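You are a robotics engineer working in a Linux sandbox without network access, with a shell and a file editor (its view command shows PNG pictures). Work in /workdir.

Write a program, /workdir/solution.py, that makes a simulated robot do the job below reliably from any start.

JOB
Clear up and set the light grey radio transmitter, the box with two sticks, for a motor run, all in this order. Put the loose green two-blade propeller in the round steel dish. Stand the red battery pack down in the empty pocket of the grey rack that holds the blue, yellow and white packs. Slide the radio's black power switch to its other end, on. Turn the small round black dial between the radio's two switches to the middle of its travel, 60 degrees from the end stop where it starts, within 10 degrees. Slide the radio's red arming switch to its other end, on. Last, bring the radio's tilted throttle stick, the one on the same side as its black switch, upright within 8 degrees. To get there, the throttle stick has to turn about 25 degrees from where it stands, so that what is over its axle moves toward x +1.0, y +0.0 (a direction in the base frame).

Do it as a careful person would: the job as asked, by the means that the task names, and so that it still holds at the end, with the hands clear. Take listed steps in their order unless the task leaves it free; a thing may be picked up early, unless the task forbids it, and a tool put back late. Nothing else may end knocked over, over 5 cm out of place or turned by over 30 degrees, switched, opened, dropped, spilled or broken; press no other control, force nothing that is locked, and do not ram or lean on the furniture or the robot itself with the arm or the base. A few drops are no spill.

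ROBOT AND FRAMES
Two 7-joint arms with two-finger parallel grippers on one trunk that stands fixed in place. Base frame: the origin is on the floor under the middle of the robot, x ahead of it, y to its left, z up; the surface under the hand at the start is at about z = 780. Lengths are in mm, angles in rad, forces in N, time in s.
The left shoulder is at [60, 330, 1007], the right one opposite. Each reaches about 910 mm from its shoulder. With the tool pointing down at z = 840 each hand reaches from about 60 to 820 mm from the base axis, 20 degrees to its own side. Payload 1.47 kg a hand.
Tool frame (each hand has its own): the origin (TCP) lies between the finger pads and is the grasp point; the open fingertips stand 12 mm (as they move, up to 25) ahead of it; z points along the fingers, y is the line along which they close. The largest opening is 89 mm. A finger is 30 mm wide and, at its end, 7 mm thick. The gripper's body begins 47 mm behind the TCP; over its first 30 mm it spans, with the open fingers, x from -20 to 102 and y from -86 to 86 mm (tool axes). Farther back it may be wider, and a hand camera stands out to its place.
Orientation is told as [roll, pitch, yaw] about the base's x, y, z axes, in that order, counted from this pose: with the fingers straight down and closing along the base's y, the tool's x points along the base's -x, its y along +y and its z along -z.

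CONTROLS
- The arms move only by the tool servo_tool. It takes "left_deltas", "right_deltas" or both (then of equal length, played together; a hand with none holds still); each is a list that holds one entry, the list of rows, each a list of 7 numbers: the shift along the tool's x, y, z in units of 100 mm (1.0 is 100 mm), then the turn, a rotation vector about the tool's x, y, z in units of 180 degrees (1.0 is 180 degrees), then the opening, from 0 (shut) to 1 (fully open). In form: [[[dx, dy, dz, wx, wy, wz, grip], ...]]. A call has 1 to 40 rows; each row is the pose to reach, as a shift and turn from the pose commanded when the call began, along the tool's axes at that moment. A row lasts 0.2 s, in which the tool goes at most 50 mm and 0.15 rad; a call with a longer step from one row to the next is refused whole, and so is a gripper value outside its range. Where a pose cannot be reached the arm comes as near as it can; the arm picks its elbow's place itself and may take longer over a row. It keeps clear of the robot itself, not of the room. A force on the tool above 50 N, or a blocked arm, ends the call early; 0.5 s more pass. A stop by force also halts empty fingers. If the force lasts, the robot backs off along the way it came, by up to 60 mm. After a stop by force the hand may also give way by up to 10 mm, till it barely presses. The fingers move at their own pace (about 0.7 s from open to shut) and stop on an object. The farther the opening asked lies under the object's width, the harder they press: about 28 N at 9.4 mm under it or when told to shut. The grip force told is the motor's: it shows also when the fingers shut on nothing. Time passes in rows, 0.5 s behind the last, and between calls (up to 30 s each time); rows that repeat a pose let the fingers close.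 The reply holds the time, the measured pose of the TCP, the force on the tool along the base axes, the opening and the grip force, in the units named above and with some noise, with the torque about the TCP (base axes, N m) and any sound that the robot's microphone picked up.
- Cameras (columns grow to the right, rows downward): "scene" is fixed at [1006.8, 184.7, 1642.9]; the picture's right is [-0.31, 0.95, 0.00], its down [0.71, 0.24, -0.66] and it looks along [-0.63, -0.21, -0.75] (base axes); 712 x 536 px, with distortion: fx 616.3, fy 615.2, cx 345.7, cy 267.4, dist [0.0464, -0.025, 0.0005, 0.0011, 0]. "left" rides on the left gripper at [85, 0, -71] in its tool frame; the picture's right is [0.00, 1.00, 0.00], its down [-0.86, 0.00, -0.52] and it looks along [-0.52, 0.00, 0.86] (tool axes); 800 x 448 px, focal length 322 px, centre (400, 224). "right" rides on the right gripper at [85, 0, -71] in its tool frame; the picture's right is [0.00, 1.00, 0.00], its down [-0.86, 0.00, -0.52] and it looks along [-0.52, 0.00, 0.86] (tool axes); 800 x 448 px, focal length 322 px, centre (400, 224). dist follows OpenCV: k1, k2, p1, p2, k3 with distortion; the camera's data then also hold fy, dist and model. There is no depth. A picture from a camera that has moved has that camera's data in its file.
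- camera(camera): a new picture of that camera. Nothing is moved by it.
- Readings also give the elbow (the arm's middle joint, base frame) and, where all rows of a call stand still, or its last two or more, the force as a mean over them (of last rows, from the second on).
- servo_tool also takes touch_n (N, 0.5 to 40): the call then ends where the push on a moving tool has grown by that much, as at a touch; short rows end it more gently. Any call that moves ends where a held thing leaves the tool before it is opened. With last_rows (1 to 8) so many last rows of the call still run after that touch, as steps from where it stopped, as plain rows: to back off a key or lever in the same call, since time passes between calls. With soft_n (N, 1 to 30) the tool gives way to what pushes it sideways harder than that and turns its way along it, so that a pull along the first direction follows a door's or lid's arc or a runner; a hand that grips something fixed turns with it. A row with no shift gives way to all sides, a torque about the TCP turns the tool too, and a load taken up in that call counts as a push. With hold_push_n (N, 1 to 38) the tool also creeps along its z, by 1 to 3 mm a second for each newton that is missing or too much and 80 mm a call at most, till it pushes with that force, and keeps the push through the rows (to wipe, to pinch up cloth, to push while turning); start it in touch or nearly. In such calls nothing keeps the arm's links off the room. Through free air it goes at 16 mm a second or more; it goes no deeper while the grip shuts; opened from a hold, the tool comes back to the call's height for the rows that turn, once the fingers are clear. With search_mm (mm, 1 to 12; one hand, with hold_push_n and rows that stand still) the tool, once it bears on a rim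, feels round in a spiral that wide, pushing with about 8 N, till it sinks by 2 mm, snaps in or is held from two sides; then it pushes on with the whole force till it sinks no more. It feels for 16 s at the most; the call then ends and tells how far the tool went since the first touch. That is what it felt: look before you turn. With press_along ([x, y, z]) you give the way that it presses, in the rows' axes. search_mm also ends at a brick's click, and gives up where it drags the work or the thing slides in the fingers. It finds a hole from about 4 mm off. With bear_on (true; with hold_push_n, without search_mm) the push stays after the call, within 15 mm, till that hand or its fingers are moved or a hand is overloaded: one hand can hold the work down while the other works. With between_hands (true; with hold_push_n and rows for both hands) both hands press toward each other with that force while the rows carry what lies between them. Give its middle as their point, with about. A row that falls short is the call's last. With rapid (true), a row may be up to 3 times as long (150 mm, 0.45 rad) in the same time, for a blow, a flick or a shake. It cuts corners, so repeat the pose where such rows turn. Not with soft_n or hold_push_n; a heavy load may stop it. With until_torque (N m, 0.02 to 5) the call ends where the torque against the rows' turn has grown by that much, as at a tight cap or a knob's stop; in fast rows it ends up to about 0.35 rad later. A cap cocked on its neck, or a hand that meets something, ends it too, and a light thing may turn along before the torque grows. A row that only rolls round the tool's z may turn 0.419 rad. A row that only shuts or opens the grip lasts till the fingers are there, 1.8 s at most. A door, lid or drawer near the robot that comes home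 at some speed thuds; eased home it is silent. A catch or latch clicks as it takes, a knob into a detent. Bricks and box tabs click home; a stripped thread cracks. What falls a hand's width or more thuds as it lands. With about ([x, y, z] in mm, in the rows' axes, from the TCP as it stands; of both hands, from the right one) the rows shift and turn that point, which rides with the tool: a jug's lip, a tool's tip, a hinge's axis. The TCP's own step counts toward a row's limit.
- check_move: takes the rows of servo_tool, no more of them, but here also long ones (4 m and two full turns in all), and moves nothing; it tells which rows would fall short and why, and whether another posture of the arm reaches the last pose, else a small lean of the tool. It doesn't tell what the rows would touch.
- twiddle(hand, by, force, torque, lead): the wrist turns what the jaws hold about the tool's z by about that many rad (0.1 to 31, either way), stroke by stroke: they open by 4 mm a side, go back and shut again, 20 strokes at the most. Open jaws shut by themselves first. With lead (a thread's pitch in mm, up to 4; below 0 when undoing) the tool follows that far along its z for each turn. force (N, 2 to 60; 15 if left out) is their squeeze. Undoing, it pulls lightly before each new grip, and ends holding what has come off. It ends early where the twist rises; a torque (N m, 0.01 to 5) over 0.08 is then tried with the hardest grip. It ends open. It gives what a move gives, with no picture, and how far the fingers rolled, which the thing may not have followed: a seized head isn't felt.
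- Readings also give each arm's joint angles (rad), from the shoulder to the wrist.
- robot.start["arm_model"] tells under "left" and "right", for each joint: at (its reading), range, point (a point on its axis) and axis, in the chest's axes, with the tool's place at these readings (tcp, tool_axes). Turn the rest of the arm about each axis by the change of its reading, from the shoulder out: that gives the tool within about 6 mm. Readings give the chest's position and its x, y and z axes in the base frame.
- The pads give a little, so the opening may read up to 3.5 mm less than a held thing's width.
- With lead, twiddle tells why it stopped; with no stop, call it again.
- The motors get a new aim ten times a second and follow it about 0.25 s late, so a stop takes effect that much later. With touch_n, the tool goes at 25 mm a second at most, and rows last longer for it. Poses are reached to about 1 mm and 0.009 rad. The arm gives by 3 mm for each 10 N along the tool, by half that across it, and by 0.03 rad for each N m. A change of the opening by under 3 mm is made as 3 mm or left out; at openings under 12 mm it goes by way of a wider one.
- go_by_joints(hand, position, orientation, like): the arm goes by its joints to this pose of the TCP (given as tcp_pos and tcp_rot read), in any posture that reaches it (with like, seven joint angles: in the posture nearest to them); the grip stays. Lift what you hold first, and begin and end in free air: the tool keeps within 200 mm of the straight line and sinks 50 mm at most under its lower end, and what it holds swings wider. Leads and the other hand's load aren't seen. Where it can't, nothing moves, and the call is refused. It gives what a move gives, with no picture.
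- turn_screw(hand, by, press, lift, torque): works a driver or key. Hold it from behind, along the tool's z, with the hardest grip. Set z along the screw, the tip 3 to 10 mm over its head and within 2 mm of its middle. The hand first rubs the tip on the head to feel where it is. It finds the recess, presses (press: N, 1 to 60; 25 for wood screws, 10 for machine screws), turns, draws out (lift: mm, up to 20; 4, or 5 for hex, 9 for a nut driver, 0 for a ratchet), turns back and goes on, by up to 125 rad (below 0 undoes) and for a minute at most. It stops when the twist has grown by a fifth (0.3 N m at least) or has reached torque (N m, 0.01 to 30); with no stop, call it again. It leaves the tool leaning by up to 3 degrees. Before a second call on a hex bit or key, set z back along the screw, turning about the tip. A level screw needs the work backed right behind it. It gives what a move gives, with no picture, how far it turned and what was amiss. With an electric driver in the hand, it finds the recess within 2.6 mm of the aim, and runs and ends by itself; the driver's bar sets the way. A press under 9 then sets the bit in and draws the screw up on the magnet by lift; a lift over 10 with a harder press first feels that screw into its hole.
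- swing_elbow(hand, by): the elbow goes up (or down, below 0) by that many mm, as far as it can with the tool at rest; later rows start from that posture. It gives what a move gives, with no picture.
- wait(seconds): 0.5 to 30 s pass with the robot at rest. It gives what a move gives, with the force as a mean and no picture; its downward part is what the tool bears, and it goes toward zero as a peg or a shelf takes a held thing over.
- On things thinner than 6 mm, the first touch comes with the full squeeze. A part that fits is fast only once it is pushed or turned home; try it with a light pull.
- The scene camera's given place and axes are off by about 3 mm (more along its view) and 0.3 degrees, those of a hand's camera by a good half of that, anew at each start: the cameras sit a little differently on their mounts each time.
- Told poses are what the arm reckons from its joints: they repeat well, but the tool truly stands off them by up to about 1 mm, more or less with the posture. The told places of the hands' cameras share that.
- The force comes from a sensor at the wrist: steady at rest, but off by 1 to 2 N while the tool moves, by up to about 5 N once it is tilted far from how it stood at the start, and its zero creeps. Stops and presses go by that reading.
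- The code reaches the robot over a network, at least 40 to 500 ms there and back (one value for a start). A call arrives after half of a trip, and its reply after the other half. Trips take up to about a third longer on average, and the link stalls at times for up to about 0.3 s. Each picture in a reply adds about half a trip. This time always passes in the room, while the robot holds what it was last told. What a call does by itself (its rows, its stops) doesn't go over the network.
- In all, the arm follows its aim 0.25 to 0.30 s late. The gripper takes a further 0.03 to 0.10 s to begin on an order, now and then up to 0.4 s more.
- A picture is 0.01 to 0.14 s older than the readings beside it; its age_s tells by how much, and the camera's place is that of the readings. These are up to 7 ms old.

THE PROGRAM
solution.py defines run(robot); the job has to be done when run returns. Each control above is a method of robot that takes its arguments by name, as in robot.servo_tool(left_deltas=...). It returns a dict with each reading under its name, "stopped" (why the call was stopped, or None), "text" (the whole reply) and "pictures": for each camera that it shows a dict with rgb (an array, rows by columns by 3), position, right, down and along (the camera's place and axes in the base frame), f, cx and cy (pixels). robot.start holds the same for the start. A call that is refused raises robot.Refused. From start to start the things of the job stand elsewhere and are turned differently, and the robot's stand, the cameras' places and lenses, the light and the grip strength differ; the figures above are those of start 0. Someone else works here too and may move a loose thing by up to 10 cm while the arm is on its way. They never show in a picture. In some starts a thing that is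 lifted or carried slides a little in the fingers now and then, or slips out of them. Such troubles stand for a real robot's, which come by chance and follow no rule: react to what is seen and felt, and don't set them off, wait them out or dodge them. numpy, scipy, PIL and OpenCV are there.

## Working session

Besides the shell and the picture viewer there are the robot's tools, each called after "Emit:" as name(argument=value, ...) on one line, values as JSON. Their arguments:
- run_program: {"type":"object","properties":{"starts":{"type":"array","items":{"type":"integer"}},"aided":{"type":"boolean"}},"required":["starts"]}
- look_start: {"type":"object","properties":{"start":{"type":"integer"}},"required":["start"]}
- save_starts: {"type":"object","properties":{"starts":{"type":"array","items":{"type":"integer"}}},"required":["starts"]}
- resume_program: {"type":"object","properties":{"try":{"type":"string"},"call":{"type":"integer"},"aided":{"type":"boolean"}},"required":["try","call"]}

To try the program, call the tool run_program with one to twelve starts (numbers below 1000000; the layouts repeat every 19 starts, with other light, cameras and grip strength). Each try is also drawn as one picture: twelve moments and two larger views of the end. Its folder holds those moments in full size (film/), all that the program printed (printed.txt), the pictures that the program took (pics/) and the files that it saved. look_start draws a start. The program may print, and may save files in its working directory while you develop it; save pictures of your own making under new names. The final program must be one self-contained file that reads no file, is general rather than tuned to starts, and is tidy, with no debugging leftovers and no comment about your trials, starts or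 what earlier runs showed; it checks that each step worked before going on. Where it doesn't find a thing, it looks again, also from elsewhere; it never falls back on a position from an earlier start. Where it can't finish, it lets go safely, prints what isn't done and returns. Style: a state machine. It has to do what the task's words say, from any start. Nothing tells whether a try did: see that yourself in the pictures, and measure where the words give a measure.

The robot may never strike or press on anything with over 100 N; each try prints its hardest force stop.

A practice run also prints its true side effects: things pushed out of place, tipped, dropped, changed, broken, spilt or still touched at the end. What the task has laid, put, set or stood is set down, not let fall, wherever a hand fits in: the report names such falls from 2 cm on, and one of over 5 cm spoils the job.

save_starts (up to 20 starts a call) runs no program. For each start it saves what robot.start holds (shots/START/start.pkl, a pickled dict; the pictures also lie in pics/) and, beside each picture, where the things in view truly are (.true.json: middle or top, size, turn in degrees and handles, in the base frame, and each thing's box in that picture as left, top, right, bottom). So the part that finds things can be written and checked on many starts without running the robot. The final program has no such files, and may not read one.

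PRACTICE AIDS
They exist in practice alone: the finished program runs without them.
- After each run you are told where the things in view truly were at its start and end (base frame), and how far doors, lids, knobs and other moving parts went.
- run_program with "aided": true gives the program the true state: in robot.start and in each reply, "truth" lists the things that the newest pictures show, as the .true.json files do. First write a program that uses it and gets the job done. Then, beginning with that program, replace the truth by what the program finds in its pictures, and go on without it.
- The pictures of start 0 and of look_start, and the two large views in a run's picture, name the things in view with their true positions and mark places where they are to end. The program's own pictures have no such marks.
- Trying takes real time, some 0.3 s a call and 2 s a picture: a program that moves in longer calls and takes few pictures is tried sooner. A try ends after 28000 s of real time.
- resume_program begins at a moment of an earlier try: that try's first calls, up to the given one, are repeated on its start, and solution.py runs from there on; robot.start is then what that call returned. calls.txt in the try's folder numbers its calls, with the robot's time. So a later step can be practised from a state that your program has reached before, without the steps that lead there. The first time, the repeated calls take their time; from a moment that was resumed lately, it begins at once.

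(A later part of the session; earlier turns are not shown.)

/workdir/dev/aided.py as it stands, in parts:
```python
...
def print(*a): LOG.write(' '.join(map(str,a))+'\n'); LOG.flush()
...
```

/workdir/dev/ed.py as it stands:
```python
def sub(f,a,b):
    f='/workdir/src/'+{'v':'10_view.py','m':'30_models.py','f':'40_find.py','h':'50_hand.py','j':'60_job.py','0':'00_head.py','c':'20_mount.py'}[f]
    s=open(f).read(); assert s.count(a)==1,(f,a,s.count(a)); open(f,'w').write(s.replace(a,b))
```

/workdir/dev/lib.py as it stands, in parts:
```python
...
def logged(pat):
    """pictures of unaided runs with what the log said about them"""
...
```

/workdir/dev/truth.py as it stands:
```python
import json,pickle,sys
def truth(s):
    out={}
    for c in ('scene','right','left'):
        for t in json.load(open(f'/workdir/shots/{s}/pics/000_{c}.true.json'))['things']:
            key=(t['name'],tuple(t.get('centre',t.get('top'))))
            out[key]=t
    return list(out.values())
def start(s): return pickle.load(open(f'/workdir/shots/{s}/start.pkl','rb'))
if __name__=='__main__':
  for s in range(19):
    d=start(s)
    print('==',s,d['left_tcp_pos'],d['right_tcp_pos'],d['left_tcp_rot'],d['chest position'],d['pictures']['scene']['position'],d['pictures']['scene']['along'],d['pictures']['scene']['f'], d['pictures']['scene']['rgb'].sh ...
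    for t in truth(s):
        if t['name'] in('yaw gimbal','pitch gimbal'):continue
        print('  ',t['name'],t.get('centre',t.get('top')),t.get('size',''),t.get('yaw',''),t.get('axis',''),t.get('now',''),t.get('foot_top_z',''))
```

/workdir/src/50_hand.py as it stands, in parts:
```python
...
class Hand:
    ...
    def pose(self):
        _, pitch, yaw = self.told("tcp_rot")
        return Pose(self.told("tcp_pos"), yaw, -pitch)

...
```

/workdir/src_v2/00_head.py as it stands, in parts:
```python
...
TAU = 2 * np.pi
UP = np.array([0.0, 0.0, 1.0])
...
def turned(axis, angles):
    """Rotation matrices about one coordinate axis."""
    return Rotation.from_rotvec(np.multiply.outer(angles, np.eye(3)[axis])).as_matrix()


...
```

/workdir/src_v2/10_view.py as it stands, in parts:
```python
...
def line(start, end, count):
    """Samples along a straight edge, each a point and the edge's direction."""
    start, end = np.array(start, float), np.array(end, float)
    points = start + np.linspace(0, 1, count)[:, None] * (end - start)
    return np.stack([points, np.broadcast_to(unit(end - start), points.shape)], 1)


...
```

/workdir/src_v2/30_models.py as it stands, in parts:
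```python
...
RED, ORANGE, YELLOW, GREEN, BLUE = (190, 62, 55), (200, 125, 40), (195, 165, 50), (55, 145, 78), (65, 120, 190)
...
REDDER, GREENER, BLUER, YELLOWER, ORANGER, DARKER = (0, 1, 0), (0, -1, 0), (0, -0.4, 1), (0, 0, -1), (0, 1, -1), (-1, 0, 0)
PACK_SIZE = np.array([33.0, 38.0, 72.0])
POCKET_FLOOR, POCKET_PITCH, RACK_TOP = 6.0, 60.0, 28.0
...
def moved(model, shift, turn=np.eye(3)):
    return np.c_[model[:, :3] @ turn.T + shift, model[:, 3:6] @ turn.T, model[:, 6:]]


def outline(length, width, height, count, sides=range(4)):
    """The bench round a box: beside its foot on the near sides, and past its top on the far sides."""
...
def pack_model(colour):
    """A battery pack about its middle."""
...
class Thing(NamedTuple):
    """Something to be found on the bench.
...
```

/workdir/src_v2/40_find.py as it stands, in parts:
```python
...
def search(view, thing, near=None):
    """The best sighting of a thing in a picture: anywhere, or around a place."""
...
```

```bash
cd /workdir && cat src/50_hand.py src/10_view.py src/20_mount.py; cat dev/build.sh dev/rim.py dev/ed.py
```

```text
# ---------------------------------------------------------------------------------- moving a hand

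FULL_OPENING, PACK_OPENING = 89.0, 62.0
TURN_STEP = 0.13
CLEARANCE = 12.0
CLUTTER_HEIGHT = 100.0
STANDING_GRIP, LYING_GRIP, SLANT = (0, 0, 22), (-12, 0, 6), np.radians(-55)


class Setback(Exception):
    """Something went otherwise than planned; the step can be begun again."""


class Pose(NamedTuple):
    """A pose of the tool. At no lean the fingers point down; a lean tips them toward the yaw's heading."""
    position: np.ndarray
    yaw: float
    lean: float

    @property
    def axes(self):
        return turned(2, self.yaw) @ turned(1, -self.lean) * [-1, 1, -1]

    def place(self, points):
        return self.position + points @ self.axes.T

    def raised(self, by):
        return self._replace(position=self.position + UP * by)


def tips_at(point, yaw, lean):
    """The pose that has the shut fingertips over a point, their lowest edge level with it."""
    pose = Pose(point + UP * 15 * abs(np.sin(lean)), yaw, lean)
    return pose._replace(position=pose.place(-25 * UP))


def pack_at(foot, yaw, hold):
    """The pose in which a pack, held like this, stands upright on a point."""
    pose = Pose(foot + UP * PACK_SIZE[2] / 2, yaw, hold[2])
    return pose._replace(position=pose.place(-in_hand(hold)[1]))


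def hold_at(grip, lean):
    """The hold on a pack that is gripped at this point from its middle, by a tool that leans so when the pack stands."""
    return np.r_[(turned(1, lean) @ grip)[::2], lean]


def lying_grip(middle, yaw, turn, lean):
    """The pose that grips a pack which lies with its top toward a yaw."""
    return Pose(at_height(middle, 30) + LYING_GRIP[2] * heading(yaw), yaw + turn, lean)


def pack_corners(hold, margin=0.0):
    turn, origin = in_hand(hold)
    return origin + corners(*[(-half, half) for half in PACK_SIZE / 2 + margin]) @ turn.T


def hand_points(opening):
    """Points on the outside of the fingers, the gripper's body, its camera and the wrist, in the tool frame."""
    finger, knuckle = opening / 2 + 9, opening / 3 + 56
    return np.r_[corners((-15, 0, 15), (-finger, finger), [25]), corners((-17, 17), (-finger - 9, finger + 9), [-5]),
                 corners((-20, 20), (-knuckle, -40, 0, 40, knuckle), (-47, -77)), corners((60, 102), (-25, 0, 25), (-47, -95)),
                 corners((-40, 0, 40), (-55, 0, 55), (-100, -150, -200, -250))]


def crowding(poses, points, obstacles):
    """How far points of the tool frame come into the clearance round the bench's things."""
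    placed = np.array([pose.place(points) for pose in poses])
    return max([0.0] + [CLEARANCE - obstacle.gaps(placed).min() for obstacle in obstacles])


class Hand:
    def __init__(self, robot, side):
        self.robot, self.side, self.reading = robot, side, robot.start
        self.outward = 1 if side == "left" else -1
        self.shoulder = np.add(robot.start["chest position"], robot.start["arm_model"][side]["point"][0])
        self.rest = Pose(at_height(self.shoulder + [270, 0, 0], 320), 0.6 * self.outward, 0.0)
        self.opening = FULL_OPENING
        self.hold = self.posture = None
        self.mount = np.zeros(3)
        self.aim_at_reading()

    def told(self, name):
        return np.array(self.reading[f"{self.side}_{name}"])

    @property
    def pose(self):
        _, pitch, yaw = self.told("tcp_rot")
        return Pose(self.told("tcp_pos"), yaw, -pitch)

    @property
    def holds(self):
        return self.opening == 0 and self.told("grip_width") > 4

    def measured_axes(self):
        return Rotation.from_euler("xyz", self.told("tcp_rot")).as_matrix() * [-1, 1, -1]

    def aim_at_reading(self):
        """`aim` is the pose last asked for; rows count from `origin` and `axes`, the robot's own idea of it."""
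        self.aim, self.origin, self.axes = self.pose, self.told("tcp_pos"), self.measured_axes()

    def calibrate(self, picture):
        shift, quality = mount_error(picture, self.told("grip_width"))
        if quality > 0.5:
            self.mount = shift
        return quality > 0.5

    def look(self, picture=None):
        """A view from the hand's camera, without what the fingers and a held pack hide. Updates the hold on the pack."""
        view = View(picture or self.robot.camera(camera=self.side)["pictures"][self.side], self.mount)
        bodies = finger_bodies(self.told("grip_width"))
        if self.holds and self.hold is not None:
            self.hold = read_hold(view, self.pose, self.hold)
            bodies.append(np.r_[pack_corners(self.hold, 2), pack_corners(self.hold, 2) - [60, 0, 0]])
        for body in bodies:
            view.hide(self.pose.place(body))
        return view

    def bearing(self, position):
        return np.arctan2(position[1] - self.shoulder[1], position[0] - self.shoulder[0])

    def winding(self, pose):
        """How far the last joint is turned from its stop, which lies where the tool heads away from the shoulder."""
        return (pose.yaw - self.bearing(pose.position)) % TAU

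    def strain(self, pose):
        """A cost for a pose that is near the end of the arm's reach or of its last joint, or that leans."""
        wrist = pose.place(-247 * UP) - self.shoulder
        along = wrist @ pose.axes[:, 2]
        slack = 649 - np.hypot(along, np.linalg.norm(wrist - along * pose.axes[:, 2]) - 76)
        return max(0, 30 - slack) + 60 * max(0, 0.45 - abs(wrap(self.winding(pose)))) + 20 * abs(pose.lean)

    def leg(self, start, goal, step, unwind=False):
        """Poses on the straight way to a goal. With `unwind` the tool turns the way that doesn't cross the last joint's stop."""
        turn = wrap(goal.yaw - start.yaw)
        if unwind:
            swing = wrap(self.bearing(goal.position) - self.bearing(start.position))
            turn = self.winding(goal) - self.winding(start) + swing
        shift, tip = goal.position - start.position, goal.lean - start.lean
        count = int(max(np.linalg.norm(shift) / step, np.hypot(turn, tip) / TURN_STEP)) + 1
        return [Pose(start.position + shift * part, start.yaw + turn * part, start.lean + tip * part)
                for part in np.arange(1, count + 1) / count]

    def legs(self, stations, step, unwind=False):
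        return [pose for start, goal in zip(stations, stations[1:]) for pose in self.leg(start, goal, step, unwind)]

    def route(self, start, goal, obstacles, lowest=CLUTTER_HEIGHT, step=40):
        """Poses that lead up, across and down to a goal, as low as is clear of the obstacles and no lower than `lowest`.

        A tool that leans far makes the way across upright, which keeps the wrist from folding over.
        """
        points = hand_points(self.opening)
        if self.holds and self.hold is not None:
            points = np.r_[points, pack_corners(self.hold)]
        stations = [start, goal]
        if max(abs(start.lean), abs(goal.lean)) > 0.45 and abs(wrap(goal.yaw - start.yaw)) > 0.3:
            stations[1:1] = start._replace(lean=0.0), goal._replace(lean=0.0)
        for height in lowest + np.array([0, 25, 50, 90, 140, 200]):
            lifted = [pose.raised(max(0, BENCH_Z + height - pose.place(points)[:, 2].min())) for pose in stations]
            if crowding(self.legs(lifted, 15, unwind=True), points, obstacles) <= crowding([goal], points, obstacles):
                break
        return self.leg(start, lifted[0], step) + self.legs(lifted, step, unwind=True) + self.leg(lifted[-1], goal, step)

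    def rows(self, poses):
        rows, turn = [], np.zeros(3)
        for pose in poses:
            shortest = Rotation.from_matrix(self.axes.T @ pose.axes).as_rotvec() / np.pi
            turn = min(shortest, shortest - 2 * unit(shortest), key=lambda way: np.linalg.norm(way - turn))
            rows.append([*(pose.position - self.origin) @ self.axes / 100, *turn, self.opening / FULL_OPENING])
        return {f"{self.side}_deltas": [np.array(rows).tolist()]}

    def can_follow(self, poses):
        spaced = [poses[index] for index in np.unique(np.linspace(0, len(poses) - 1, 40).astype(int))]
        try:
            return "fall short" not in self.robot.check_move(**self.rows(spaced))["text"]
        except self.robot.Refused:
            return False

    def follow(self, poses, **options):
        """Moves through poses. Returns False after a touch that was asked for; any other stop is a setback."""
        poses = poses + poses[-1:]
        for first in range(0, len(poses), 40):
            part = poses[first:first + 40]
            self.reading = self.robot.servo_tool(**self.rows(part), **options)
            stopped, miss = self.reading["stopped"], self.pose.position - part[-1].position
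            if stopped and "as much as was asked" in stopped:
                way = unit(part[-1].position - self.aim.position)
                self.aim = part[-1]._replace(position=part[-1].position + way * (miss @ way))
                self.origin = self.aim.position
                return False
            if stopped or np.linalg.norm(miss) > 8:
                self.aim_at_reading()
                raise Setback(stopped or f"the {self.side} hand fell short of its aim")
            twist = Rotation.from_matrix(part[-1].axes.T @ self.measured_axes()).as_rotvec()
            self.aim, self.origin = part[-1], part[-1].position + 0.5 * miss
            self.axes = self.aim.axes @ Rotation.from_rotvec(0.3 * twist).as_matrix()
        return True

    def move(self, *goals, step=30, **options):
        return self.follow(self.legs((self.aim, *goals), step), **options)

    def travel(self, goal, obstacles, lowest=CLUTTER_HEIGHT):
        self.follow(self.route(self.aim, goal, obstacles, lowest, step=22 if self.holds else 40))

    def park(self, obstacles):
        """Goes to the rest pose, in the posture that the arm first had there."""
        if self.aim is self.rest:
            return
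        try:
            self.travel(self.rest, obstacles)
        except Setback:
            if self.posture is None or self.pose.position[2] < BENCH_Z + 200:
                raise
        if self.posture is None:
            self.posture = self.told("joint angles")
        if np.abs(self.told("joint angles") - self.posture).max() > 0.8 and not self.holds:
            self.reading = self.robot.go_by_joints(hand=self.side, position=self.rest.position.tolist(),
                                                   orientation=[0, 0, self.rest.yaw], like=self.posture.tolist())
            self.aim_at_reading()
        self.aim = self.rest

    def lower(self, goal):
        """Goes down to a pose that should be free, and stops at any touch."""
        self.move(goal.raised(self.aim.position[2] - goal.position[2]))
        if not self.move(goal, step=4, touch_n=4):
            raise Setback("the hand touched something on its way down")

    def set_down(self, goal, force):
        """Lowers what is held until it is borne. Returns how far above the goal that was."""
        if self.move(goal.raised(8), step=4, touch_n=force):
            self.move(goal.raised(-6), step=1.5, touch_n=force)
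        return self.pose.position[2] - goal.position[2]

    def grip(self, opening):
        self.opening = opening
        self.follow([self.aim] * 3)
        return self.told("grip_width")

# ---------------------------------------------------------------------------------- pictures

def tint(rgb):
    """Colours as log lightness, red against green, and blue against yellow."""
    red, green, blue = np.moveaxis(np.log(np.asarray(rgb, np.float32) + 16), -1, 0)
    return np.stack([(red + green + blue) / 3, red - green, blue - (red + green) / 2], -1)


class View:
    """A picture with its camera. `shift` corrects the camera's place along the camera's own axes."""

    def __init__(self, picture, shift=(0, 0, 0)):
        self.axes = np.array([picture["right"], picture["down"], picture["along"]], float)
        self.position = np.array(picture["position"], float) + np.array(shift) @ self.axes
        self.focus = np.array([picture["f"], picture.get("fy", picture["f"])])
        self.centre = np.array([picture["cx"], picture["cy"]]) - 0.5
        self.distortion = picture.get("dist")
        self.colour = cv2.GaussianBlur(tint(picture["rgb"]), (0, 0), 0.7)
        self.clear = np.zeros(self.colour.shape[:2], np.uint8)
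        self.clear[2:-2, 2:-2] = 1

    def project(self, points):
        local = (np.asarray(points) - self.position) @ self.axes.T
        flat = np.clip(local[..., :2] / np.maximum(local[..., 2:], 1), -3, 3)
        if self.distortion is not None:
            k1, k2, p1, p2, k3 = self.distortion
            x, y = flat[..., 0], flat[..., 1]
            r = np.minimum(x * x + y * y, 1.5)
            bend = np.stack([2 * p1 * x * y + p2 * (r + 2 * x * x), p1 * (r + 2 * y * y) + 2 * p2 * x * y], -1)
            flat = flat * (1 + k1 * r + k2 * r ** 2 + k3 * r ** 3)[..., None] + bend
        return self.centre + self.focus * flat

    def read(self, pixels):
        """The colours at a two-dimensional array of pixels, and whether each is in clear view."""
        pixels = pixels.astype(np.float32)
        return (cv2.remap(self.colour, pixels, None, cv2.INTER_LINEAR, borderMode=cv2.BORDER_REPLICATE),
                cv2.remap(self.clear, pixels, None, cv2.INTER_NEAREST) > 0)

    def hide(self, body):
        """Marks what lies behind a convex body, given by its corners, as out of view."""
        hull = cv2.convexHull(np.round(self.project(body)).astype(np.int32))
        cv2.fillConvexPoly(self.clear, hull, 0)


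def line(start, end, count):
    """Samples along a straight edge, each a point and the edge's direction."""
    start, end = np.array(start, float), np.array(end, float)
    points = start + np.linspace(0, 1, count)[:, None] * (end - start)
    return np.stack([points, np.broadcast_to(unit(end - start), points.shape)], 1)


def fit_edges(view, edges, contrast, place, guess, spread, reaches=(6, 4, 2.5)):
    """Moves a model's edges onto those of the picture.

    `place(parameters, points)` takes model points to the base frame, and `spread` is how far each
    parameter is expected to be from `guess`. `contrast` weighs the change of tint from an edge's left
    to its right. Returns the parameters and the share of the visible edges that were met.
    """
    guess, spread = np.array(guess, float), np.array(spread, float)
    found, share = guess, 0.0
    for reach in reaches:
        pixels = view.project(place(found, edges[:, 0]))
        along = unit(view.project(place(found, edges[:, 0] + 0.1 * edges[:, 1])) - pixels)
        across = along @ [[0, 1], [-1, 0]]
        steps = np.arange(-reach - 1, reach + 1.1, 0.25)
        strips = [view.read((pixels + side * along)[:, None] + steps[:, None] * across[:, None]) for side in (-1, 0, 1)]
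        level = np.einsum("nsc,nc->ns", sum(colour for colour, _ in strips) / 3, np.broadcast_to(contrast, (len(edges), 3)))
        rise = level[:, 8:] - level[:, :-8]
        visible = strips[1][1].all(1)
        best = rise.argmax(1)
        met = visible & (rise.max(1) > 0.05) & (best > 0) & (best < rise.shape[1] - 1)
        if met.sum() < 12:
            return guess, 0.0
        target = pixels + steps[4:-4][best, None] * across

        def miss(parameters):
            return np.sum((view.project(place(parameters, edges[met, 0])) - target[met]) * across[met], 1)

        found = least_squares(lambda parameters: np.r_[miss(parameters), 0.3 * (parameters - guess) / spread],
                              found, x_scale=spread, loss="cauchy", f_scale=reach / 5).x
        share = np.sum(np.abs(miss(found)) < 1.0) / visible.sum()
    return found, share

# ---------------------------------------------------------------------------------- the hand in its camera

MOUNT = dict(position=[85.2, 0, -70.7], right=[0, 1, 0], down=[-0.8556, 0, -0.5176], along=[-0.5176, 0, 0.8556])
DARK_TO_LIGHT = np.array([1.0, -1.0, 0.0])


def tip_length(opening):
    """How far the fingertips stand ahead of the TCP."""
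    return np.interp(opening, [0, 12, 27, 40, 62, 75, 89], [24.7, 25.3, 25.0, 24.1, 20.6, 17.0, 12.0])


def mount_error(picture, opening):
    """How far a hand's camera sits off its told place, from the outline of the open fingers, and the fit's quality."""
    inner, tip = opening / 2, tip_length(opening)
    outline = [((13.5, inner + 2.5, tip), (13.5, inner + 7.5, tip), 6),
               ((13.5, inner + 8.55, tip - 1.5), (13.5, inner + 8.55, tip - 16), 14),
               ((-12, inner, tip - 1.45), (12, inner, tip - 1.45), 16),
               ((-14.2, inner, tip - 30), (-14.2, inner, tip - 3.5), 16)]
    mirror = np.array([1, -1, 1])
    edges = np.concatenate([line(b, a, n) for a, b, n in outline] + [line(a * mirror, b * mirror, n) for a, b, n in outline])
    view = View({**picture, **MOUNT})
    return fit_edges(view, edges, DARK_TO_LIGHT, lambda shift, points: points - shift @ view.axes,
                     [0, 0, 0], [1.5, 1.5, 3], reaches=(14, 6, 3))



def finger_bodies(opening):
    """The corners of convex bodies that enclose the fingers, in the tool frame."""
    inner, tip = opening / 2 - 1, tip_length(opening) + 1
    finger = np.r_[corners((-16, 16), (inner, inner + 11), [tip]), corners((-20, 20), (inner, inner + 20), [tip - 55])]
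    link = np.r_[corners((-20, 20), (inner, inner + 20), [tip - 40]), corners((-20, 20), (inner - 10, 75), [-62])]
    return [body * [1, side, 1] for body in (finger, link) for side in (-1, 1)]
#!/bin/bash
cd /workdir; cat src/*.py > solution.py; [ "$1" = final ] || cat dev/tail.py >> solution.py; python -c "import ast;ast.parse(open('solution.py').read())"; wc -l solution.py


# ======== practice only: let the pack go near the rack's rim, several times
import json as _json
_seat = Job.seat_pack
_D = dict(n=0)
def _seat_drop(self):
    h = self.hand
    if h.holds:
        _D['n'] += 1
        if _D['n'] > 6: return State.DONE
        self.visits.clear(); self.setbacks = 0
        rng = np.random.default_rng(int(abs(self.robot.start['left_tcp_pos'][0] * 10)) + _D['n'])
        self.seen.pop(PACK.name, None)
        rack = self.seen.get(RACK.name) or self.locate(RACK)
        a = rng.uniform(1.3, TAU - 1.3); r = rng.uniform(12, 45)
        plan = lambda turn: [pack_at(rack.point(r * np.cos(a), r * np.sin(a), 50), rack.yaw + turn + 0.004 * r, h.hold)]
        c = self.choose(plan, zip(EITHER_WAY), 38)
        h.travel(plan(*c)[0], self.obstacles(), lowest=50); h.grip(60); h.move(h.aim.raised(60)); h.grip(0)
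        t = [t for t in self.robot._r.camera(camera=h.side).get('truth', []) if t['name'] == 'flight pack']
        t = [(np.round((np.array(x['centre']) - rack.point()) @ turned(2, rack.yaw)).tolist(), x.get('tilt')) for x in t]
        _log('DROPPED', _D['n'], 'at', round(r * np.cos(a)), round(r * np.sin(a)), [x for x in t if abs(x[0][1]) > 4 or x[0][0] < 50 or x[1] > 5])
    return _seat(self)
Job.seat_pack = _seat_drop
_chk = Job.check_rack
def _check(self):
    s = _chk(self)
    if s is State.CHECK_RADIO:
        _log('SEATED'); h = self.hand; rack = self.seen[RACK.name] = self.seen[RACK.name]._replace(thing=RACK)
        hold = hold_at(STANDING_GRIP, 0); plan = lambda turn: [pack_at(rack.point(z=POCKET_FLOOR), rack.yaw + turn, hold)]
        p, = plan(*self.choose(plan, zip(EITHER_WAY), 60)); h.opening = 60; h.travel(p.raised(60), self.obstacles()); h.lower(p); self.grip_pack(hold)
        return State.SEAT_PACK
    return s
Job.check_rack = _check
Job.take_propeller = lambda self: State.TAKE_PACK
def sub(f,a,b):
    f='/workdir/src/'+{'v':'10_view.py','m':'30_models.py','f':'40_find.py','h':'50_hand.py','j':'60_job.py','0':'00_head.py','c':'20_mount.py'}[f]
    s=open(f).read(); assert s.count(a)==1,(f,a,s.count(a)); open(f,'w').write(s.replace(a,b))
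```

```bash
cd /workdir && cat dev/lib.py dev/tail.py; ls runs/ | tail -8; ls runs/012*/ | head -30; grep -h "DROPPED\|SEATED" runs/012*/log.txt
```

```text
import glob,sys,pickle,re
sys.path.insert(0,'/workdir/dev')
from truth import truth,start
for f in sorted(glob.glob('/workdir/src/*.py')): exec(compile(open(f).read(),f,'exec'))
def runs(): return sorted(glob.glob('/workdir/runs/005_*'))+sorted(glob.glob('/workdir/runs/006_*'))+sorted(glob.glob('/workdir/runs/004_*'))
_C={}
def calib(run):
    if run not in _C:
        d=start(int(run.split('start')[-1]))
        _C[run]={s:mount_error(d['pictures'][s],d[s+'_grip_width'])[0] for s in('left','right')}
    return _C[run]
def shots(pat,rs=None):
    for run in rs or runs():
        for f in sorted(glob.glob(run+'/[0-9]*.pkl')):
            if '00_start' not in f and re.fullmatch(r'\d+_('+pat+r')\.pkl',f.split('/')[-1]):
                d=pickle.load(open(f,'rb')); s=d['side']; p=d['pictures'][s]
                v=View(p,calib(run)[s]); v.rgb=p['rgb']; v.name=f.split('runs/')[1]; v.d=d; v.side=s; v.pic=p
                v.tcp=np.array(d['reading'][s+'_tcp_pos']); v.R=Rotation.from_euler('xyz',d['reading'][s+'_tcp_rot']).as_matrix()@np.diag([-1.,1,-1]); v.width=d['reading'][s+'_grip_width']
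                v.T=lambda n,d=d:[t for t in d['truth'] if t['name']==n]
                for b in finger_bodies(v.width): v.hide(b@v.R.T+v.tcp)
                yield v
def orth(v,c,z,half,res,yaw=0):
    a=np.arange(-half[0],half[0],res); b=np.arange(-half[1],half[1],res)
    A,B=np.meshgrid(a,b,indexing='ij'); cs,sn=np.cos(yaw),np.sin(yaw)
    P=np.stack([c[0]+cs*A-sn*B,c[1]+sn*A+cs*B,np.full_like(A,z)],-1)
    return cv2.remap(v.rgb,v.project(P).astype(np.float32),None,cv2.INTER_CUBIC)
from geo import grid
def tri(views,pix):
    A=0;b=0
    for v,p in zip(views,pix):
        d=unit(np.r_[(np.array(p)-v.centre)/v.focus,1]@v.axes); M=np.eye(3)-np.outer(d,d); A=A+M; b=b+M@v.position
    return np.linalg.solve(A,b)

def startviews(ss=range(19)):
    for s in ss:
        d=start(s); T=truth(s)
        for c in ('scene','left','right'):
            p=d['pictures'][c]
            v=View(p) if c=='scene' else View(p,mount_error(p,d[c+'_grip_width'])[0])
            if c!='scene':
                R=Rotation.from_euler('xyz',d[c+'_tcp_rot']).as_matrix()@np.diag([-1.,1,-1])
                for b in finger_bodies(d[c+'_grip_width']): v.hide(b@R.T+d[c+'_tcp_pos'])
            v.rgb=p['rgb']; v.name=f'{s}/{c}'; v.T=lambda n,T=T:[t for t in T if t['name']==n]; v.kind=c
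            yield v
def true_pose(v,name):
    if name=='PROPELLER': t=v.T('two-blade test propeller'); per=np.pi
    if name=='PACK': t=[t for t in v.T('flight pack') if t['centre'][2]<819 and t['tilt']<3]; per=np.pi
    if name=='RACK': t=v.T('first rack pocket'); per=TAU
    if name=='DISH': t=v.T('dish'); per=1e-9
    if name=='BOTTLE': t=[dict(centre=t['pivot'],yaw=0) for t in v.T('alcohol spray bottle trigger')]; per=1e-9
    if name=='RADIO':
        t=v.T('model dial'); r=v.T('radio transmitter'); per=TAU
        if t: t=[dict(t[0],yaw=r[0]['yaw']+90 if r else 0)]
    if not t: return None,per
    t=t[0]; return np.r_[t.get('centre',t.get('top'))[:2],np.radians(t['yaw'])],per

def logged(pat):
    """pictures of unaided runs with what the log said about them"""
    for run in sorted(glob.glob('/workdir/runs/'+pat)):
        mount={}; cur=None; out=[]
        for l in open(run+'/log.txt'):
            m=re.match(r'\s+pic (\d+) (\w+)',l)
            if m: cur=dict(k=int(m[1]),side=m[2],res=[]); out.append(cur)
            m=re.match(r'\s+mount_error \(\[(.*)\], ',l)
            if m: mount[cur['side']]=np.array(m[1].split(),float)
            m=re.match(r'\s+(search|follow) (.*) \((.*),(.*),(.*)\) m(.*)',l)
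            if m: cur['res'].append((m[1],m[2],np.array([float(m[3]),float(m[4]),np.radians(float(m[5]))]),float(m[6])))
        for c in out:
            f=glob.glob(f"{run}/{c['k']:02d}_*.pkl")[0]; d=pickle.load(open(f,'rb')); s=c['side']; p=d['pictures'][s]
            v=View(p,mount.get(s,(0,0,0))); v.rgb=p['rgb']; v.name=f.split('runs/')[1]; v.d=d; v.side=s; v.res=c['res']; v.state=f.split('/')[-1][3:-4]; v.run=run
            if s!='scene':
                v.tcp=np.array(d['reading'][s+'_tcp_pos']); v.R=Rotation.from_euler('xyz',d['reading'][s+'_tcp_rot']).as_matrix()@np.diag([-1.,1,-1]); v.width=d['reading'][s+'_grip_width']
                for b in finger_bodies(v.width): v.hide(b@v.R.T+v.tcp)
            yield v
NAMED={'green propeller':PROPELLER,'red pack':PACK,'rack':RACK,'radio':RADIO,'spray bottle':BOTTLE,'steel dish':DISH}


# ======== development logging
import pickle as _pk, traceback as _tb, time as _time
_LOG = open('log.txt', 'w'); _N = [0]; _STATE = ['']
def _log(*a): _LOG.write(' '.join(map(str, a)) + '\n'); _LOG.flush()
def _fmt(r):
    if isinstance(r, Sighting): return f"{r.thing.name}{'' if r.thing is not PACK_ON_SIDE else '(side)'}{'' if r.thing is not PACK_ON_LABEL else '(label)'} ({r.pose[0]:.1f},{r.pose[1]:.1f},{np.degrees(r.yaw):.1f}) m{r.match:.2f}"
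    if isinstance(r, Pose): return f"{np.round(r.position,1)} y{np.degrees(wrap(r.yaw)):.0f} l{np.degrees(r.lean):.0f}"
    if isinstance(r, (tuple, list)): return '(' + ', '.join(map(_fmt, r)) + ')'
    if isinstance(r, (float, np.floating, np.ndarray)): return str(np.round(np.asarray(r, float), 2))
    return str(r)
def _wrapf(name):
    f = globals()[name]
    def g(*a, **k):
        r = f(*a, **k); _log('     ', name, _fmt(r)); return r
    globals()[name] = g
for _n in ('search', 'follow', 'read_hold', 'read_switch', 'read_dial', 'read_stick', 'green_in_dish', 'mount_error'): _wrapf(_n)
def _wraps(s):
    f = getattr(Job, s.name.lower())
    def g(self):
        _STATE[0] = s.name.lower(); _log('==', s.name, 't', self.hand.reading['time_s'])
        try: return f(self)
        except Exception as e: _log('!! ', type(e).__name__, e); raise
    setattr(Job, s.name.lower(), g)
for _s in State:
    if _s is not State.DONE: _wraps(_s)
_f0 = Hand.follow
def _follow(self, poses, **o):
    try: return _f0(self, poses, **o)
    finally:
        extra = [x[:110] for x in self.reading['text'].split('\n') if not x.startswith(('left_', 'right_', 'chest', 'time_s')) and 'joints allow' not in x]
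        _log('  ', self.side[0], len(poses), _fmt(poses[-1]), 'top', round(max(p.position[2] for p in poses)), 'err', np.round(self.pose.position - poses[-1].position, 1), 'F', self.told('force'), 'w', self.told('grip_width'), 'c', _N[0], extra or '')
Hand.follow = _follow
class _Proxy:
    def __init__(s, r): s._r = r; s.start = r.start; s.Refused = r.Refused; s.last = r.start; s.k = 0
    def servo_tool(s, **k): _N[0] += 1; s.last = s._r.servo_tool(**k); return s.last
    def check_move(s, **k):
        _N[0] += 1; r = s._r.check_move(**k)
        if 'fall short' in r['text']: _log('      check', list(k), r['text'][:260].replace('\n', ' '))
        return r
    def camera(s, camera):
        _N[0] += 1; r = s._r.camera(camera=camera); s.k += 1
        d = dict(r); d['reading'] = {k: v for k, v in s.last.items() if k not in ('truth', 'pictures')}; d['side'] = camera
        d.setdefault('truth', [])
        _pk.dump(d, open(f'{s.k:02d}_{_STATE[0]}.pkl', 'wb')); _log('    pic', s.k, camera); return r
    def go_by_joints(s, **k):
        _N[0] += 1; _log('   !! go_by_joints', s.last[k['hand'] + '_joint angles'], np.round(k['like'], 2)); s.last = s._r.go_by_joints(**k); return s.last
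    def __getattr__(s, n): return getattr(s._r, n)
def run(robot):
    _pk.dump(dict(robot.start), open('00_start.pkl', 'wb'))
    try: Job(_Proxy(robot)).run()
    except Exception: _log(_tb.format_exc()); raise
011_start28
011_start29
011_start30
011_start32
011_start36
012_start0
012_start3
012_start8
runs/012_start0/:
00_start.pkl
01_survey.pkl
02_survey.pkl
03_survey.pkl
04_survey.pkl
05_take_pack.pkl
06_take_pack.pkl
07_take_pack.pkl
08_check_rack.pkl
09_take_pack.pkl
100_take_pack.pkl
101_take_pack.pkl
102_take_pack.pkl
103_take_pack.pkl
104_take_pack.pkl
105_take_pack.pkl
106_take_pack.pkl
107_take_pack.pkl
108_take_pack.pkl
109_take_pack.pkl
10_take_pack.pkl
110_take_pack.pkl
111_take_pack.pkl
112_take_pack.pkl
113_take_pack.pkl
114_take_pack.pkl
115_take_pack.pkl
116_take_pack.pkl
117_take_pack.pkl
DROPPED 1 at -13 -8 [([-15.0, -10.0, 64.0], 0)]
DROPPED 2 at -35 -2 [([-22.0, 1.0, 64.0], 0)]
DROPPED 3 at -2 -22 [([14.0, -23.0, 64.0], 0)]
DROPPED 4 at -31 0 [([-98.0, -19.0, 16.0], 90)]
DROPPED 5 at -11 18 [([-11.0, 18.0, 64.0], 0)]
DROPPED 6 at -20 39 [([-19.0, 89.0, 19.0], 90)]
DROPPED 1 at -1 14 [([2.0, -9.0, 45.0], 72)]
DROPPED 1 at -8 33 [([-13.0, 83.0, 19.0], 90)]
DROPPED 2 at -7 15 [([-8.0, 14.0, 64.0], 0)]
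```

```bash
cd /workdir/dev && python - <<'E'
from ed import sub
sub('m','''    thing (span in x, span in y, height), and a match of `sure` or more leaves no doubt that it is seen.
    """
    name: str
    model: np.ndarray
    spots: list
    boxes: list
    sure: float


def resting_pack(turn, spot):
    length, width, height = np.abs(turn @ PACK_SIZE)
    model = np.r_[moved(pack_model(RED), UP * height / 2, turn), outline(length, width, height, 100)]
    return Thing("red pack", model, [(spot, 10, REDDER)], [((-length / 2, length / 2), (-width / 2, width / 2), height)], 0.68)
''','''    thing (span in x, span in y, height), a match of `sure` or more leaves no doubt that it is seen,
    and `base` is the height of what it rests on.
    """
    name: str
    model: np.ndarray
    spots: list
    boxes: list
    sure: float
    base: float = 0.0


def resting_packs(base):
    """The red pack as it may rest at a height: upright, on a plain side or on a labelled side."""
    tipped = turned(1, TAU / 4)
    for turn, spot in (np.eye(3), (0, 0, 70)), (tipped, (27, 0, 30)), (tipped @ turned(2, TAU / 4), (18, 0, 35)):
        length, width, height = np.abs(turn @ PACK_SIZE)
        model = np.r_[moved(pack_model(RED), UP * height / 2, turn), outline(length, width, height, 100)]
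        box = (-length / 2, length / 2), (-width / 2, width / 2), base + height
        yield Thing("red pack", moved(model, UP * base), [(spot + UP * base, 10, REDDER)], [box], 0.68, base)
''')
sub('m','''PACK = resting_pack(np.eye(3), (0, 0, 70))
PACK_ON_SIDE = resting_pack(turned(1, TAU / 4), (27, 0, 30))
PACK_ON_LABEL = resting_pack(turned(1, TAU / 4) @ turned(2, TAU / 4), (18, 0, 35))
''','''PACK, PACK_ON_SIDE, PACK_ON_LABEL = PACKS_ON_BENCH = list(resting_packs(0.0))
PACKS_ON_RACK = list(resting_packs(RACK_TOP))
''')
E
cat > t_rim.py <<'E'
from lib import *
F=PACKS_ON_BENCH+PACKS_ON_RACK
for v in logged('012*'):
    if v.side=='scene' or v.state not in('take_pack','take_lying_pack'): continue
    T=v.d['truth']; r=[t for t in T if t['name']=='first rack pocket']
    if not r: continue
    r=r[0]; rc=np.array(r.get('centre',r.get('top')))
    ps=[t for t in T if t['name']=='flight pack' and np.linalg.norm(np.array(t['centre'])[:2]-rc[:2])<40 and t['centre'][2]>823.5]
    if not ps: continue
    p=ps[0]; c=np.array(p['centre'])
    res=[search(v,f,c) for f in F]
    print(v.name,'h%.0f'%(v.tcp[2]-780),'z%.0f t%.0f'%(c[2]-780,p['tilt']),' | '.join('%.2f d%.0f'%(s.match,np.linalg.norm(s.pose[:2]-c[:2])) for s in res),flush=True)
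E
timeout 550 python t_rim.py | awk 'NR%2==1' | head -70
```

```text
012_start0/09_take_pack.pkl h230 z64 t0 0.68 d14 | 0.64 d70 | 0.53 d52 | 0.75 d2 | 0.57 d9 | 0.53 d11
012_start0/11_take_pack.pkl h58 z64 t0 0.74 d18 | 0.59 d112 | 0.75 d49 | 0.51 d32 | 0.62 d83 | 0.51 d10
012_start0/14_take_pack.pkl h138 z64 t0 0.68 d14 | 0.58 d26 | 0.63 d24 | 0.86 d2 | 0.57 d7 | 0.60 d13
012_start0/16_take_pack.pkl h58 z64 t0 0.77 d15 | 0.57 d124 | 0.72 d46 | 0.72 d4 | 0.53 d13 | 0.56 d13
012_start0/18_take_pack.pkl h138 z64 t0 0.68 d15 | 0.58 d26 | 0.63 d24 | 0.86 d2 | 0.60 d56 | 0.59 d9
012_start0/20_take_pack.pkl h58 z64 t0 0.75 d16 | 0.55 d24 | 0.52 d30 | 0.80 d2 | 0.55 d23 | 0.55 d48
012_start0/22_take_pack.pkl h138 z64 t0 0.69 d13 | 0.60 d63 | 0.63 d18 | 0.86 d1 | 0.61 d11 | 0.59 d6
012_start0/24_take_pack.pkl h58 z64 t0 0.76 d15 | 0.56 d123 | 0.70 d46 | 0.73 d3 | 0.54 d83 | 0.55 d12
012_start0/26_take_pack.pkl h138 z64 t0 0.66 d16 | 0.59 d85 | 0.61 d31 | 0.85 d2 | 0.50 d32 | 0.59 d13
012_start0/29_take_pack.pkl h230 z64 t0 0.68 d12 | 0.60 d64 | 0.56 d116 | 0.77 d2 | 0.53 d119 | 0.54 d113
012_start0/34_take_pack.pkl h259 z64 t0 0.72 d46 | 0.65 d48 | 0.54 d49 | 0.75 d1 | 0.66 d5 | 0.50 d29
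012_start0/36_take_pack.pkl h260 z64 t0 0.00 d637 | 0.00 d637 | 0.00 d637 | 0.00 d637 | 0.00 d637 | 0.00 d637
012_start0/38_take_pack.pkl h259 z64 t0 0.77 d29 | 0.65 d60 | 0.51 d58 | 0.82 d1 | 0.60 d22 | 0.54 d42
012_start0/40_take_pack.pkl h138 z64 t0 0.67 d21 | 0.59 d16 | 0.60 d32 | 0.87 d1 | 0.50 d22 | 0.58 d18
012_start0/42_take_pack.pkl h138 z64 t0 0.67 d18 | 0.48 d30 | 0.61 d27 | 0.88 d0 | 0.57 d60 | 0.56 d16
012_start0/44_take_pack.pkl h138 z64 t0 0.69 d19 | 0.56 d18 | 0.59 d30 | 0.88 d1 | 0.50 d23 | 0.58 d17
012_start0/46_take_pack.pkl h58 z64 t0 0.74 d16 | 0.61 d24 | 0.64 d34 | 0.80 d1 | 0.62 d17 | 0.63 d124
012_start0/48_take_pack.pkl h138 z64 t0 0.68 d18 | 0.54 d79 | 0.60 d29 | 0.88 d1 | 0.45 d30 | 0.58 d17
012_start0/50_take_pack.pkl h138 z64 t0 0.69 d17 | 0.58 d23 | 0.59 d27 | 0.88 d1 | 0.41 d31 | 0.58 d16
012_start0/52_take_pack.pkl h231 z64 t0 0.79 d12 | 0.54 d26 | 0.51 d39 | 0.88 d1 | 0.68 d38 | 0.54 d9
012_start0/54_take_pack.pkl h230 z64 t0 0.72 d11 | 0.59 d37 | 0.58 d38 | 0.81 d1 | 0.56 d44 | 0.61 d34
012_start0/56_take_pack.pkl h137 z64 t0 0.68 d17 | 0.61 d67 | 0.57 d41 | 0.89 d1 | 0.55 d13 | 0.52 d15
012_start0/58_take_pack.pkl h137 z64 t0 0.67 d16 | 0.62 d68 | 0.56 d41 | 0.89 d1 | 0.55 d14 | 0.59 d13
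012_start0/60_take_pack.pkl h138 z64 t0 0.67 d19 | 0.59 d79 | 0.60 d28 | 0.88 d1 | 0.40 d30 | 0.57 d16
012_start0/62_take_pack.pkl h230 z64 t0 0.78 d13 | 0.63 d64 | 0.57 d23 | 0.86 d2 | 0.53 d22 | 0.52 d24
012_start0/64_take_pack.pkl h138 z64 t0 0.68 d17 | 0.57 d23 | 0.58 d31 | 0.88 d1 | 0.51 d25 | 0.58 d16
012_start0/66_take_pack.pkl h138 z64 t0 0.69 d18 | 0.56 d23 | 0.59 d31 | 0.88 d1 | 0.43 d31 | 0.54 d40
012_start0/68_take_pack.pkl h138 z64 t0 0.69 d20 | 0.54 d19 | 0.61 d37 | 0.90 d1 | 0.49 d29 | 0.60 d20
012_start0/70_take_pack.pkl h138 z64 t0 0.69 d18 | 0.57 d24 | 0.59 d28 | 0.88 d1 | 0.50 d24 | 0.58 d17
012_start0/72_take_pack.pkl h58 z64 t0 0.73 d16 | 0.60 d26 | 0.64 d36 | 0.80 d1 | 0.58 d27 | 0.65 d118
012_start0/74_take_pack.pkl h137 z64 t0 0.67 d19 | 0.49 d24 | 0.60 d28 | 0.88 d1 | 0.39 d30 | 0.56 d16
012_start0/76_take_pack.pkl h230 z64 t0 0.79 d13 | 0.58 d63 | 0.60 d47 | 0.88 d0 | 0.68 d39 | 0.53 d25
012_start0/78_take_pack.pkl h58 z64 t0 0.77 d18 | 0.49 d95 | 0.76 d48 | 0.55 d5 | 0.67 d83 | 0.63 d117
012_start0/80_take_pack.pkl h138 z64 t0 0.67 d18 | 0.47 d24 | 0.61 d27 | 0.88 d1 | 0.51 d21 | 0.55 d41
012_start0/82_take_pack.pkl h138 z64 t0 0.68 d16 | 0.62 d66 | 0.57 d41 | 0.89 d1 | 0.64 d50 | 0.52 d14
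012_start0/84_take_pack.pkl h230 z64 t0 0.73 d11 | 0.53 d55 | 0.58 d48 | 0.82 d0 | 0.54 d12 | 0.58 d27
012_start0/86_take_pack.pkl h138 z64 t0 0.67 d14 | 0.61 d64 | 0.57 d42 | 0.89 d1 | 0.54 d13 | 0.58 d13
012_start0/88_take_pack.pkl h230 z64 t0 0.79 d14 | 0.54 d27 | 0.60 d49 | 0.87 d1 | 0.60 d54 | 0.59 d38
012_start0/90_take_pack.pkl h58 z64 t0 0.77 d18 | 0.51 d47 | 0.76 d48 | 0.58 d9 | 0.68 d86 | 0.60 d27
012_start3/09_take_pack.pkl h230 z45 t72 0.60 d119 | 0.63 d58 | 0.63 d22 | 0.59 d117 | 0.64 d20 | 0.66 d25
012_start3/12_take_pack.pkl h260 z45 t72 0.60 d7 | 0.70 d18 | 0.74 d22 | 0.52 d21 | 0.70 d14 | 0.82 d7
012_start3/14_take_lying_pack.pkl h110 z45 t72 0.47 d9 | 0.57 d16 | 0.70 d21 | 0.44 d28 | 0.57 d37 | 0.75 d6
012_start3/16_take_pack.pkl h230 z45 t72 0.57 d2 | 0.65 d56 | 0.80 d12 | 0.53 d15 | 0.64 d40 | 0.86 d4
012_start3/18_take_pack.pkl h230 z45 t72 0.66 d122 | 0.65 d47 | 0.81 d9 | 0.58 d115 | 0.65 d36 | 0.83 d5
012_start3/20_take_pack.pkl h230 z45 t72 0.50 d10 | 0.61 d57 | 0.70 d13 | 0.54 d16 | 0.59 d46 | 0.77 d5
012_start3/22_take_lying_pack.pkl h110 z45 t72 0.53 d2 | 0.63 d71 | 0.59 d24 | 0.43 d21 | 0.66 d56 | 0.82 d3
012_start3/24_take_lying_pack.pkl h110 z45 t72 0.53 d1 | 0.62 d72 | 0.62 d25 | 0.43 d21 | 0.69 d57 | 0.81 d3
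012_start3/26_take_lying_pack.pkl h110 z45 t72 0.53 d2 | 0.61 d73 | 0.48 d33 | 0.43 d22 | 0.68 d57 | 0.82 d3
012_start3/28_take_lying_pack.pkl h109 z45 t72 0.53 d2 | 0.61 d73 | 0.64 d28 | 0.44 d22 | 0.68 d57 | 0.82 d3
012_start3/31_take_pack.pkl h260 z45 t72 0.27 d113 | 0.40 d129 | 0.35 d122 | 0.26 d113 | 0.44 d102 | 0.36 d112
012_start3/33_take_lying_pack.pkl h110 z45 t72 0.52 d3 | 0.62 d70 | 0.64 d25 | 0.41 d24 | 0.69 d57 | 0.80 d3
012_start8/16_take_pack.pkl h230 z64 t0 0.76 d14 | 0.66 d67 | 0.63 d25 | 0.85 d1 | 0.56 d9 | 0.62 d9
012_start8/18_take_pack.pkl h58 z64 t0 0.77 d15 | 0.57 d97 | 0.68 d45 | 0.62 d2 | 0.56 d11 | 0.61 d13
012_start8/20_take_pack.pkl h138 z64 t0 0.69 d17 | 0.64 d20 | 0.63 d32 | 0.87 d1 | 0.52 d32 | 0.61 d14
012_start8/22_take_pack.pkl h230 z64 t0 0.76 d12 | 0.56 d10 | 0.63 d21 | 0.85 d1 | 0.56 d12 | 0.62 d10
012_start8/24_take_pack.pkl h58 z64 t0 0.77 d15 | 0.54 d111 | 0.67 d44 | 0.56 d20 | 0.56 d12 | 0.61 d13
012_start8/26_take_pack.pkl h138 z64 t0 0.70 d17 | 0.60 d79 | 0.62 d33 | 0.87 d1 | 0.47 d31 | 0.62 d15
012_start8/28_take_pack.pkl h138 z64 t0 0.70 d16 | 0.62 d24 | 0.64 d30 | 0.89 d1 | 0.60 d58 | 0.63 d14
012_start8/30_take_pack.pkl h230 z64 t0 0.76 d12 | 0.67 d60 | 0.64 d21 | 0.85 d1 | 0.58 d14 | 0.63 d7
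012_start8/32_take_pack.pkl h137 z64 t0 0.70 d16 | 0.63 d25 | 0.64 d31 | 0.89 d1 | 0.60 d56 | 0.64 d15
012_start8/34_take_pack.pkl h57 z64 t0 0.76 d15 | 0.54 d110 | 0.69 d46 | 0.65 d1 | 0.56 d12 | 0.61 d14
012_start8/36_take_pack.pkl h138 z64 t0 0.69 d17 | 0.59 d79 | 0.62 d33 | 0.87 d1 | 0.49 d30 | 0.61 d15
012_start8/38_take_pack.pkl h138 z64 t0 0.70 d16 | 0.61 d24 | 0.64 d30 | 0.88 d1 | 0.60 d57 | 0.63 d14
012_start8/40_take_pack.pkl h230 z64 t0 0.76 d12 | 0.67 d60 | 0.64 d21 | 0.85 d2 | 0.58 d13 | 0.62 d7
012_start8/42_take_pack.pkl h58 z64 t0 0.79 d13 | 0.53 d39 | 0.66 d41 | 0.62 d2 | 0.56 d8 | 0.61 d11
012_start8/44_take_pack.pkl h138 z64 t0 0.67 d17 | 0.63 d20 | 0.61 d33 | 0.85 d1 | 0.57 d62 | 0.62 d16
012_start8/46_take_pack.pkl h230 z64 t0 0.72 d11 | 0.58 d60 | 0.62 d44 | 0.81 d1 | 0.60 d9 | 0.61 d34
012_start8/48_take_pack.pkl h138 z64 t0 0.69 d16 | 0.67 d24 | 0.65 d31 | 0.88 d1 | 0.61 d57 | 0.65 d15
012_start8/50_take_pack.pkl h138 z64 t0 0.69 d16 | 0.65 d22 | 0.64 d31 | 0.88 d1 | 0.59 d60 | 0.62 d12
012_start8/52_take_pack.pkl h138 z64 t0 0.69 d17 | 0.63 d22 | 0.62 d32 | 0.87 d1 | 0.54 d31 | 0.61 d14
```

```bash
cd /workdir/dev && cat > t_route.py <<'E'
from lib import *
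import collections
names=collections.Counter()
img=np.full((5*230,4*400,3),255,np.uint8)
for s in range(19):
    T=truth(s); 
    ox,oy=(s%4)*400,(s//4)*230
    def P(x,y): return (int(ox+200-y*0.28),int(oy+225-(x-150)*0.28))
    for t in T:
        names[t['name']]+=1
        c=t.get('centre',t.get('top'))
        if c is None or 'size' not in t: continue
        sz=t['size']
        if max(sz[:2])>400: continue
        a=np.radians(t.get('yaw',0)); R=np.array([[np.cos(a),-np.sin(a)],[np.sin(a),np.cos(a)]])
        pts=np.array([[1,1],[1,-1],[-1,-1],[-1,1]])*np.array(sz[:2])/2@R.T+c[:2]
        col={'two-blade test propeller':(0,160,0),'flight pack':(0,0,200),'dish':(0,160,0),'radio transmitter':(200,0,0)}.get(t['name'],(90,90,90))
        cv2.polylines(img,[np.array([P(*p) for p in pts])],True,col,1)
    g=lambda n:[t for t in T if t['name']==n]
    try:
        p=g('two-blade test propeller')[0]; d=g('dish')[0]; cv2.line(img,P(*p.get('centre',p.get('top'))[:2]),P(*d.get('centre',d.get('top'))[:2]),(0,200,0),2)
        p=[t for t in g('flight pack') if t['centre'][2]<819][0]; d=g('first rack pocket')[0]; cv2.line(img,P(*p['centre'][:2]),P(*d.get('centre',d.get('top'))[:2]),(0,0,255),2)
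    except Exception as e: print(s,e)
    cv2.rectangle(img,(ox,oy),(ox+400,oy+230),(0,0,0)); cv2.putText(img,str(s),(ox+5,oy+15),0,.5,(0,0,0))
cv2.imwrite('/workdir/dev/routes.png',img); print(names)
E
python t_route.py
```

```text
Counter({'flight pack': 52, 'two-blade test propeller': 19, 'dish': 19, 'first rack pocket': 19, 'radio power switch': 19, 'model dial': 19, 'arming switch': 19, 'throttle stick': 19, 'roll stick': 18, 'yaw gimbal': 17, 'pitch gimbal': 17, 'alcohol spray bottle trigger': 16, 'radio transmitter': 14, 'cell checker': 10, 'battery rack': 9, 'alcohol spray bottle': 3, 'sponge': 1, 'wire offcut': 1, 'radio battery': 1})
```

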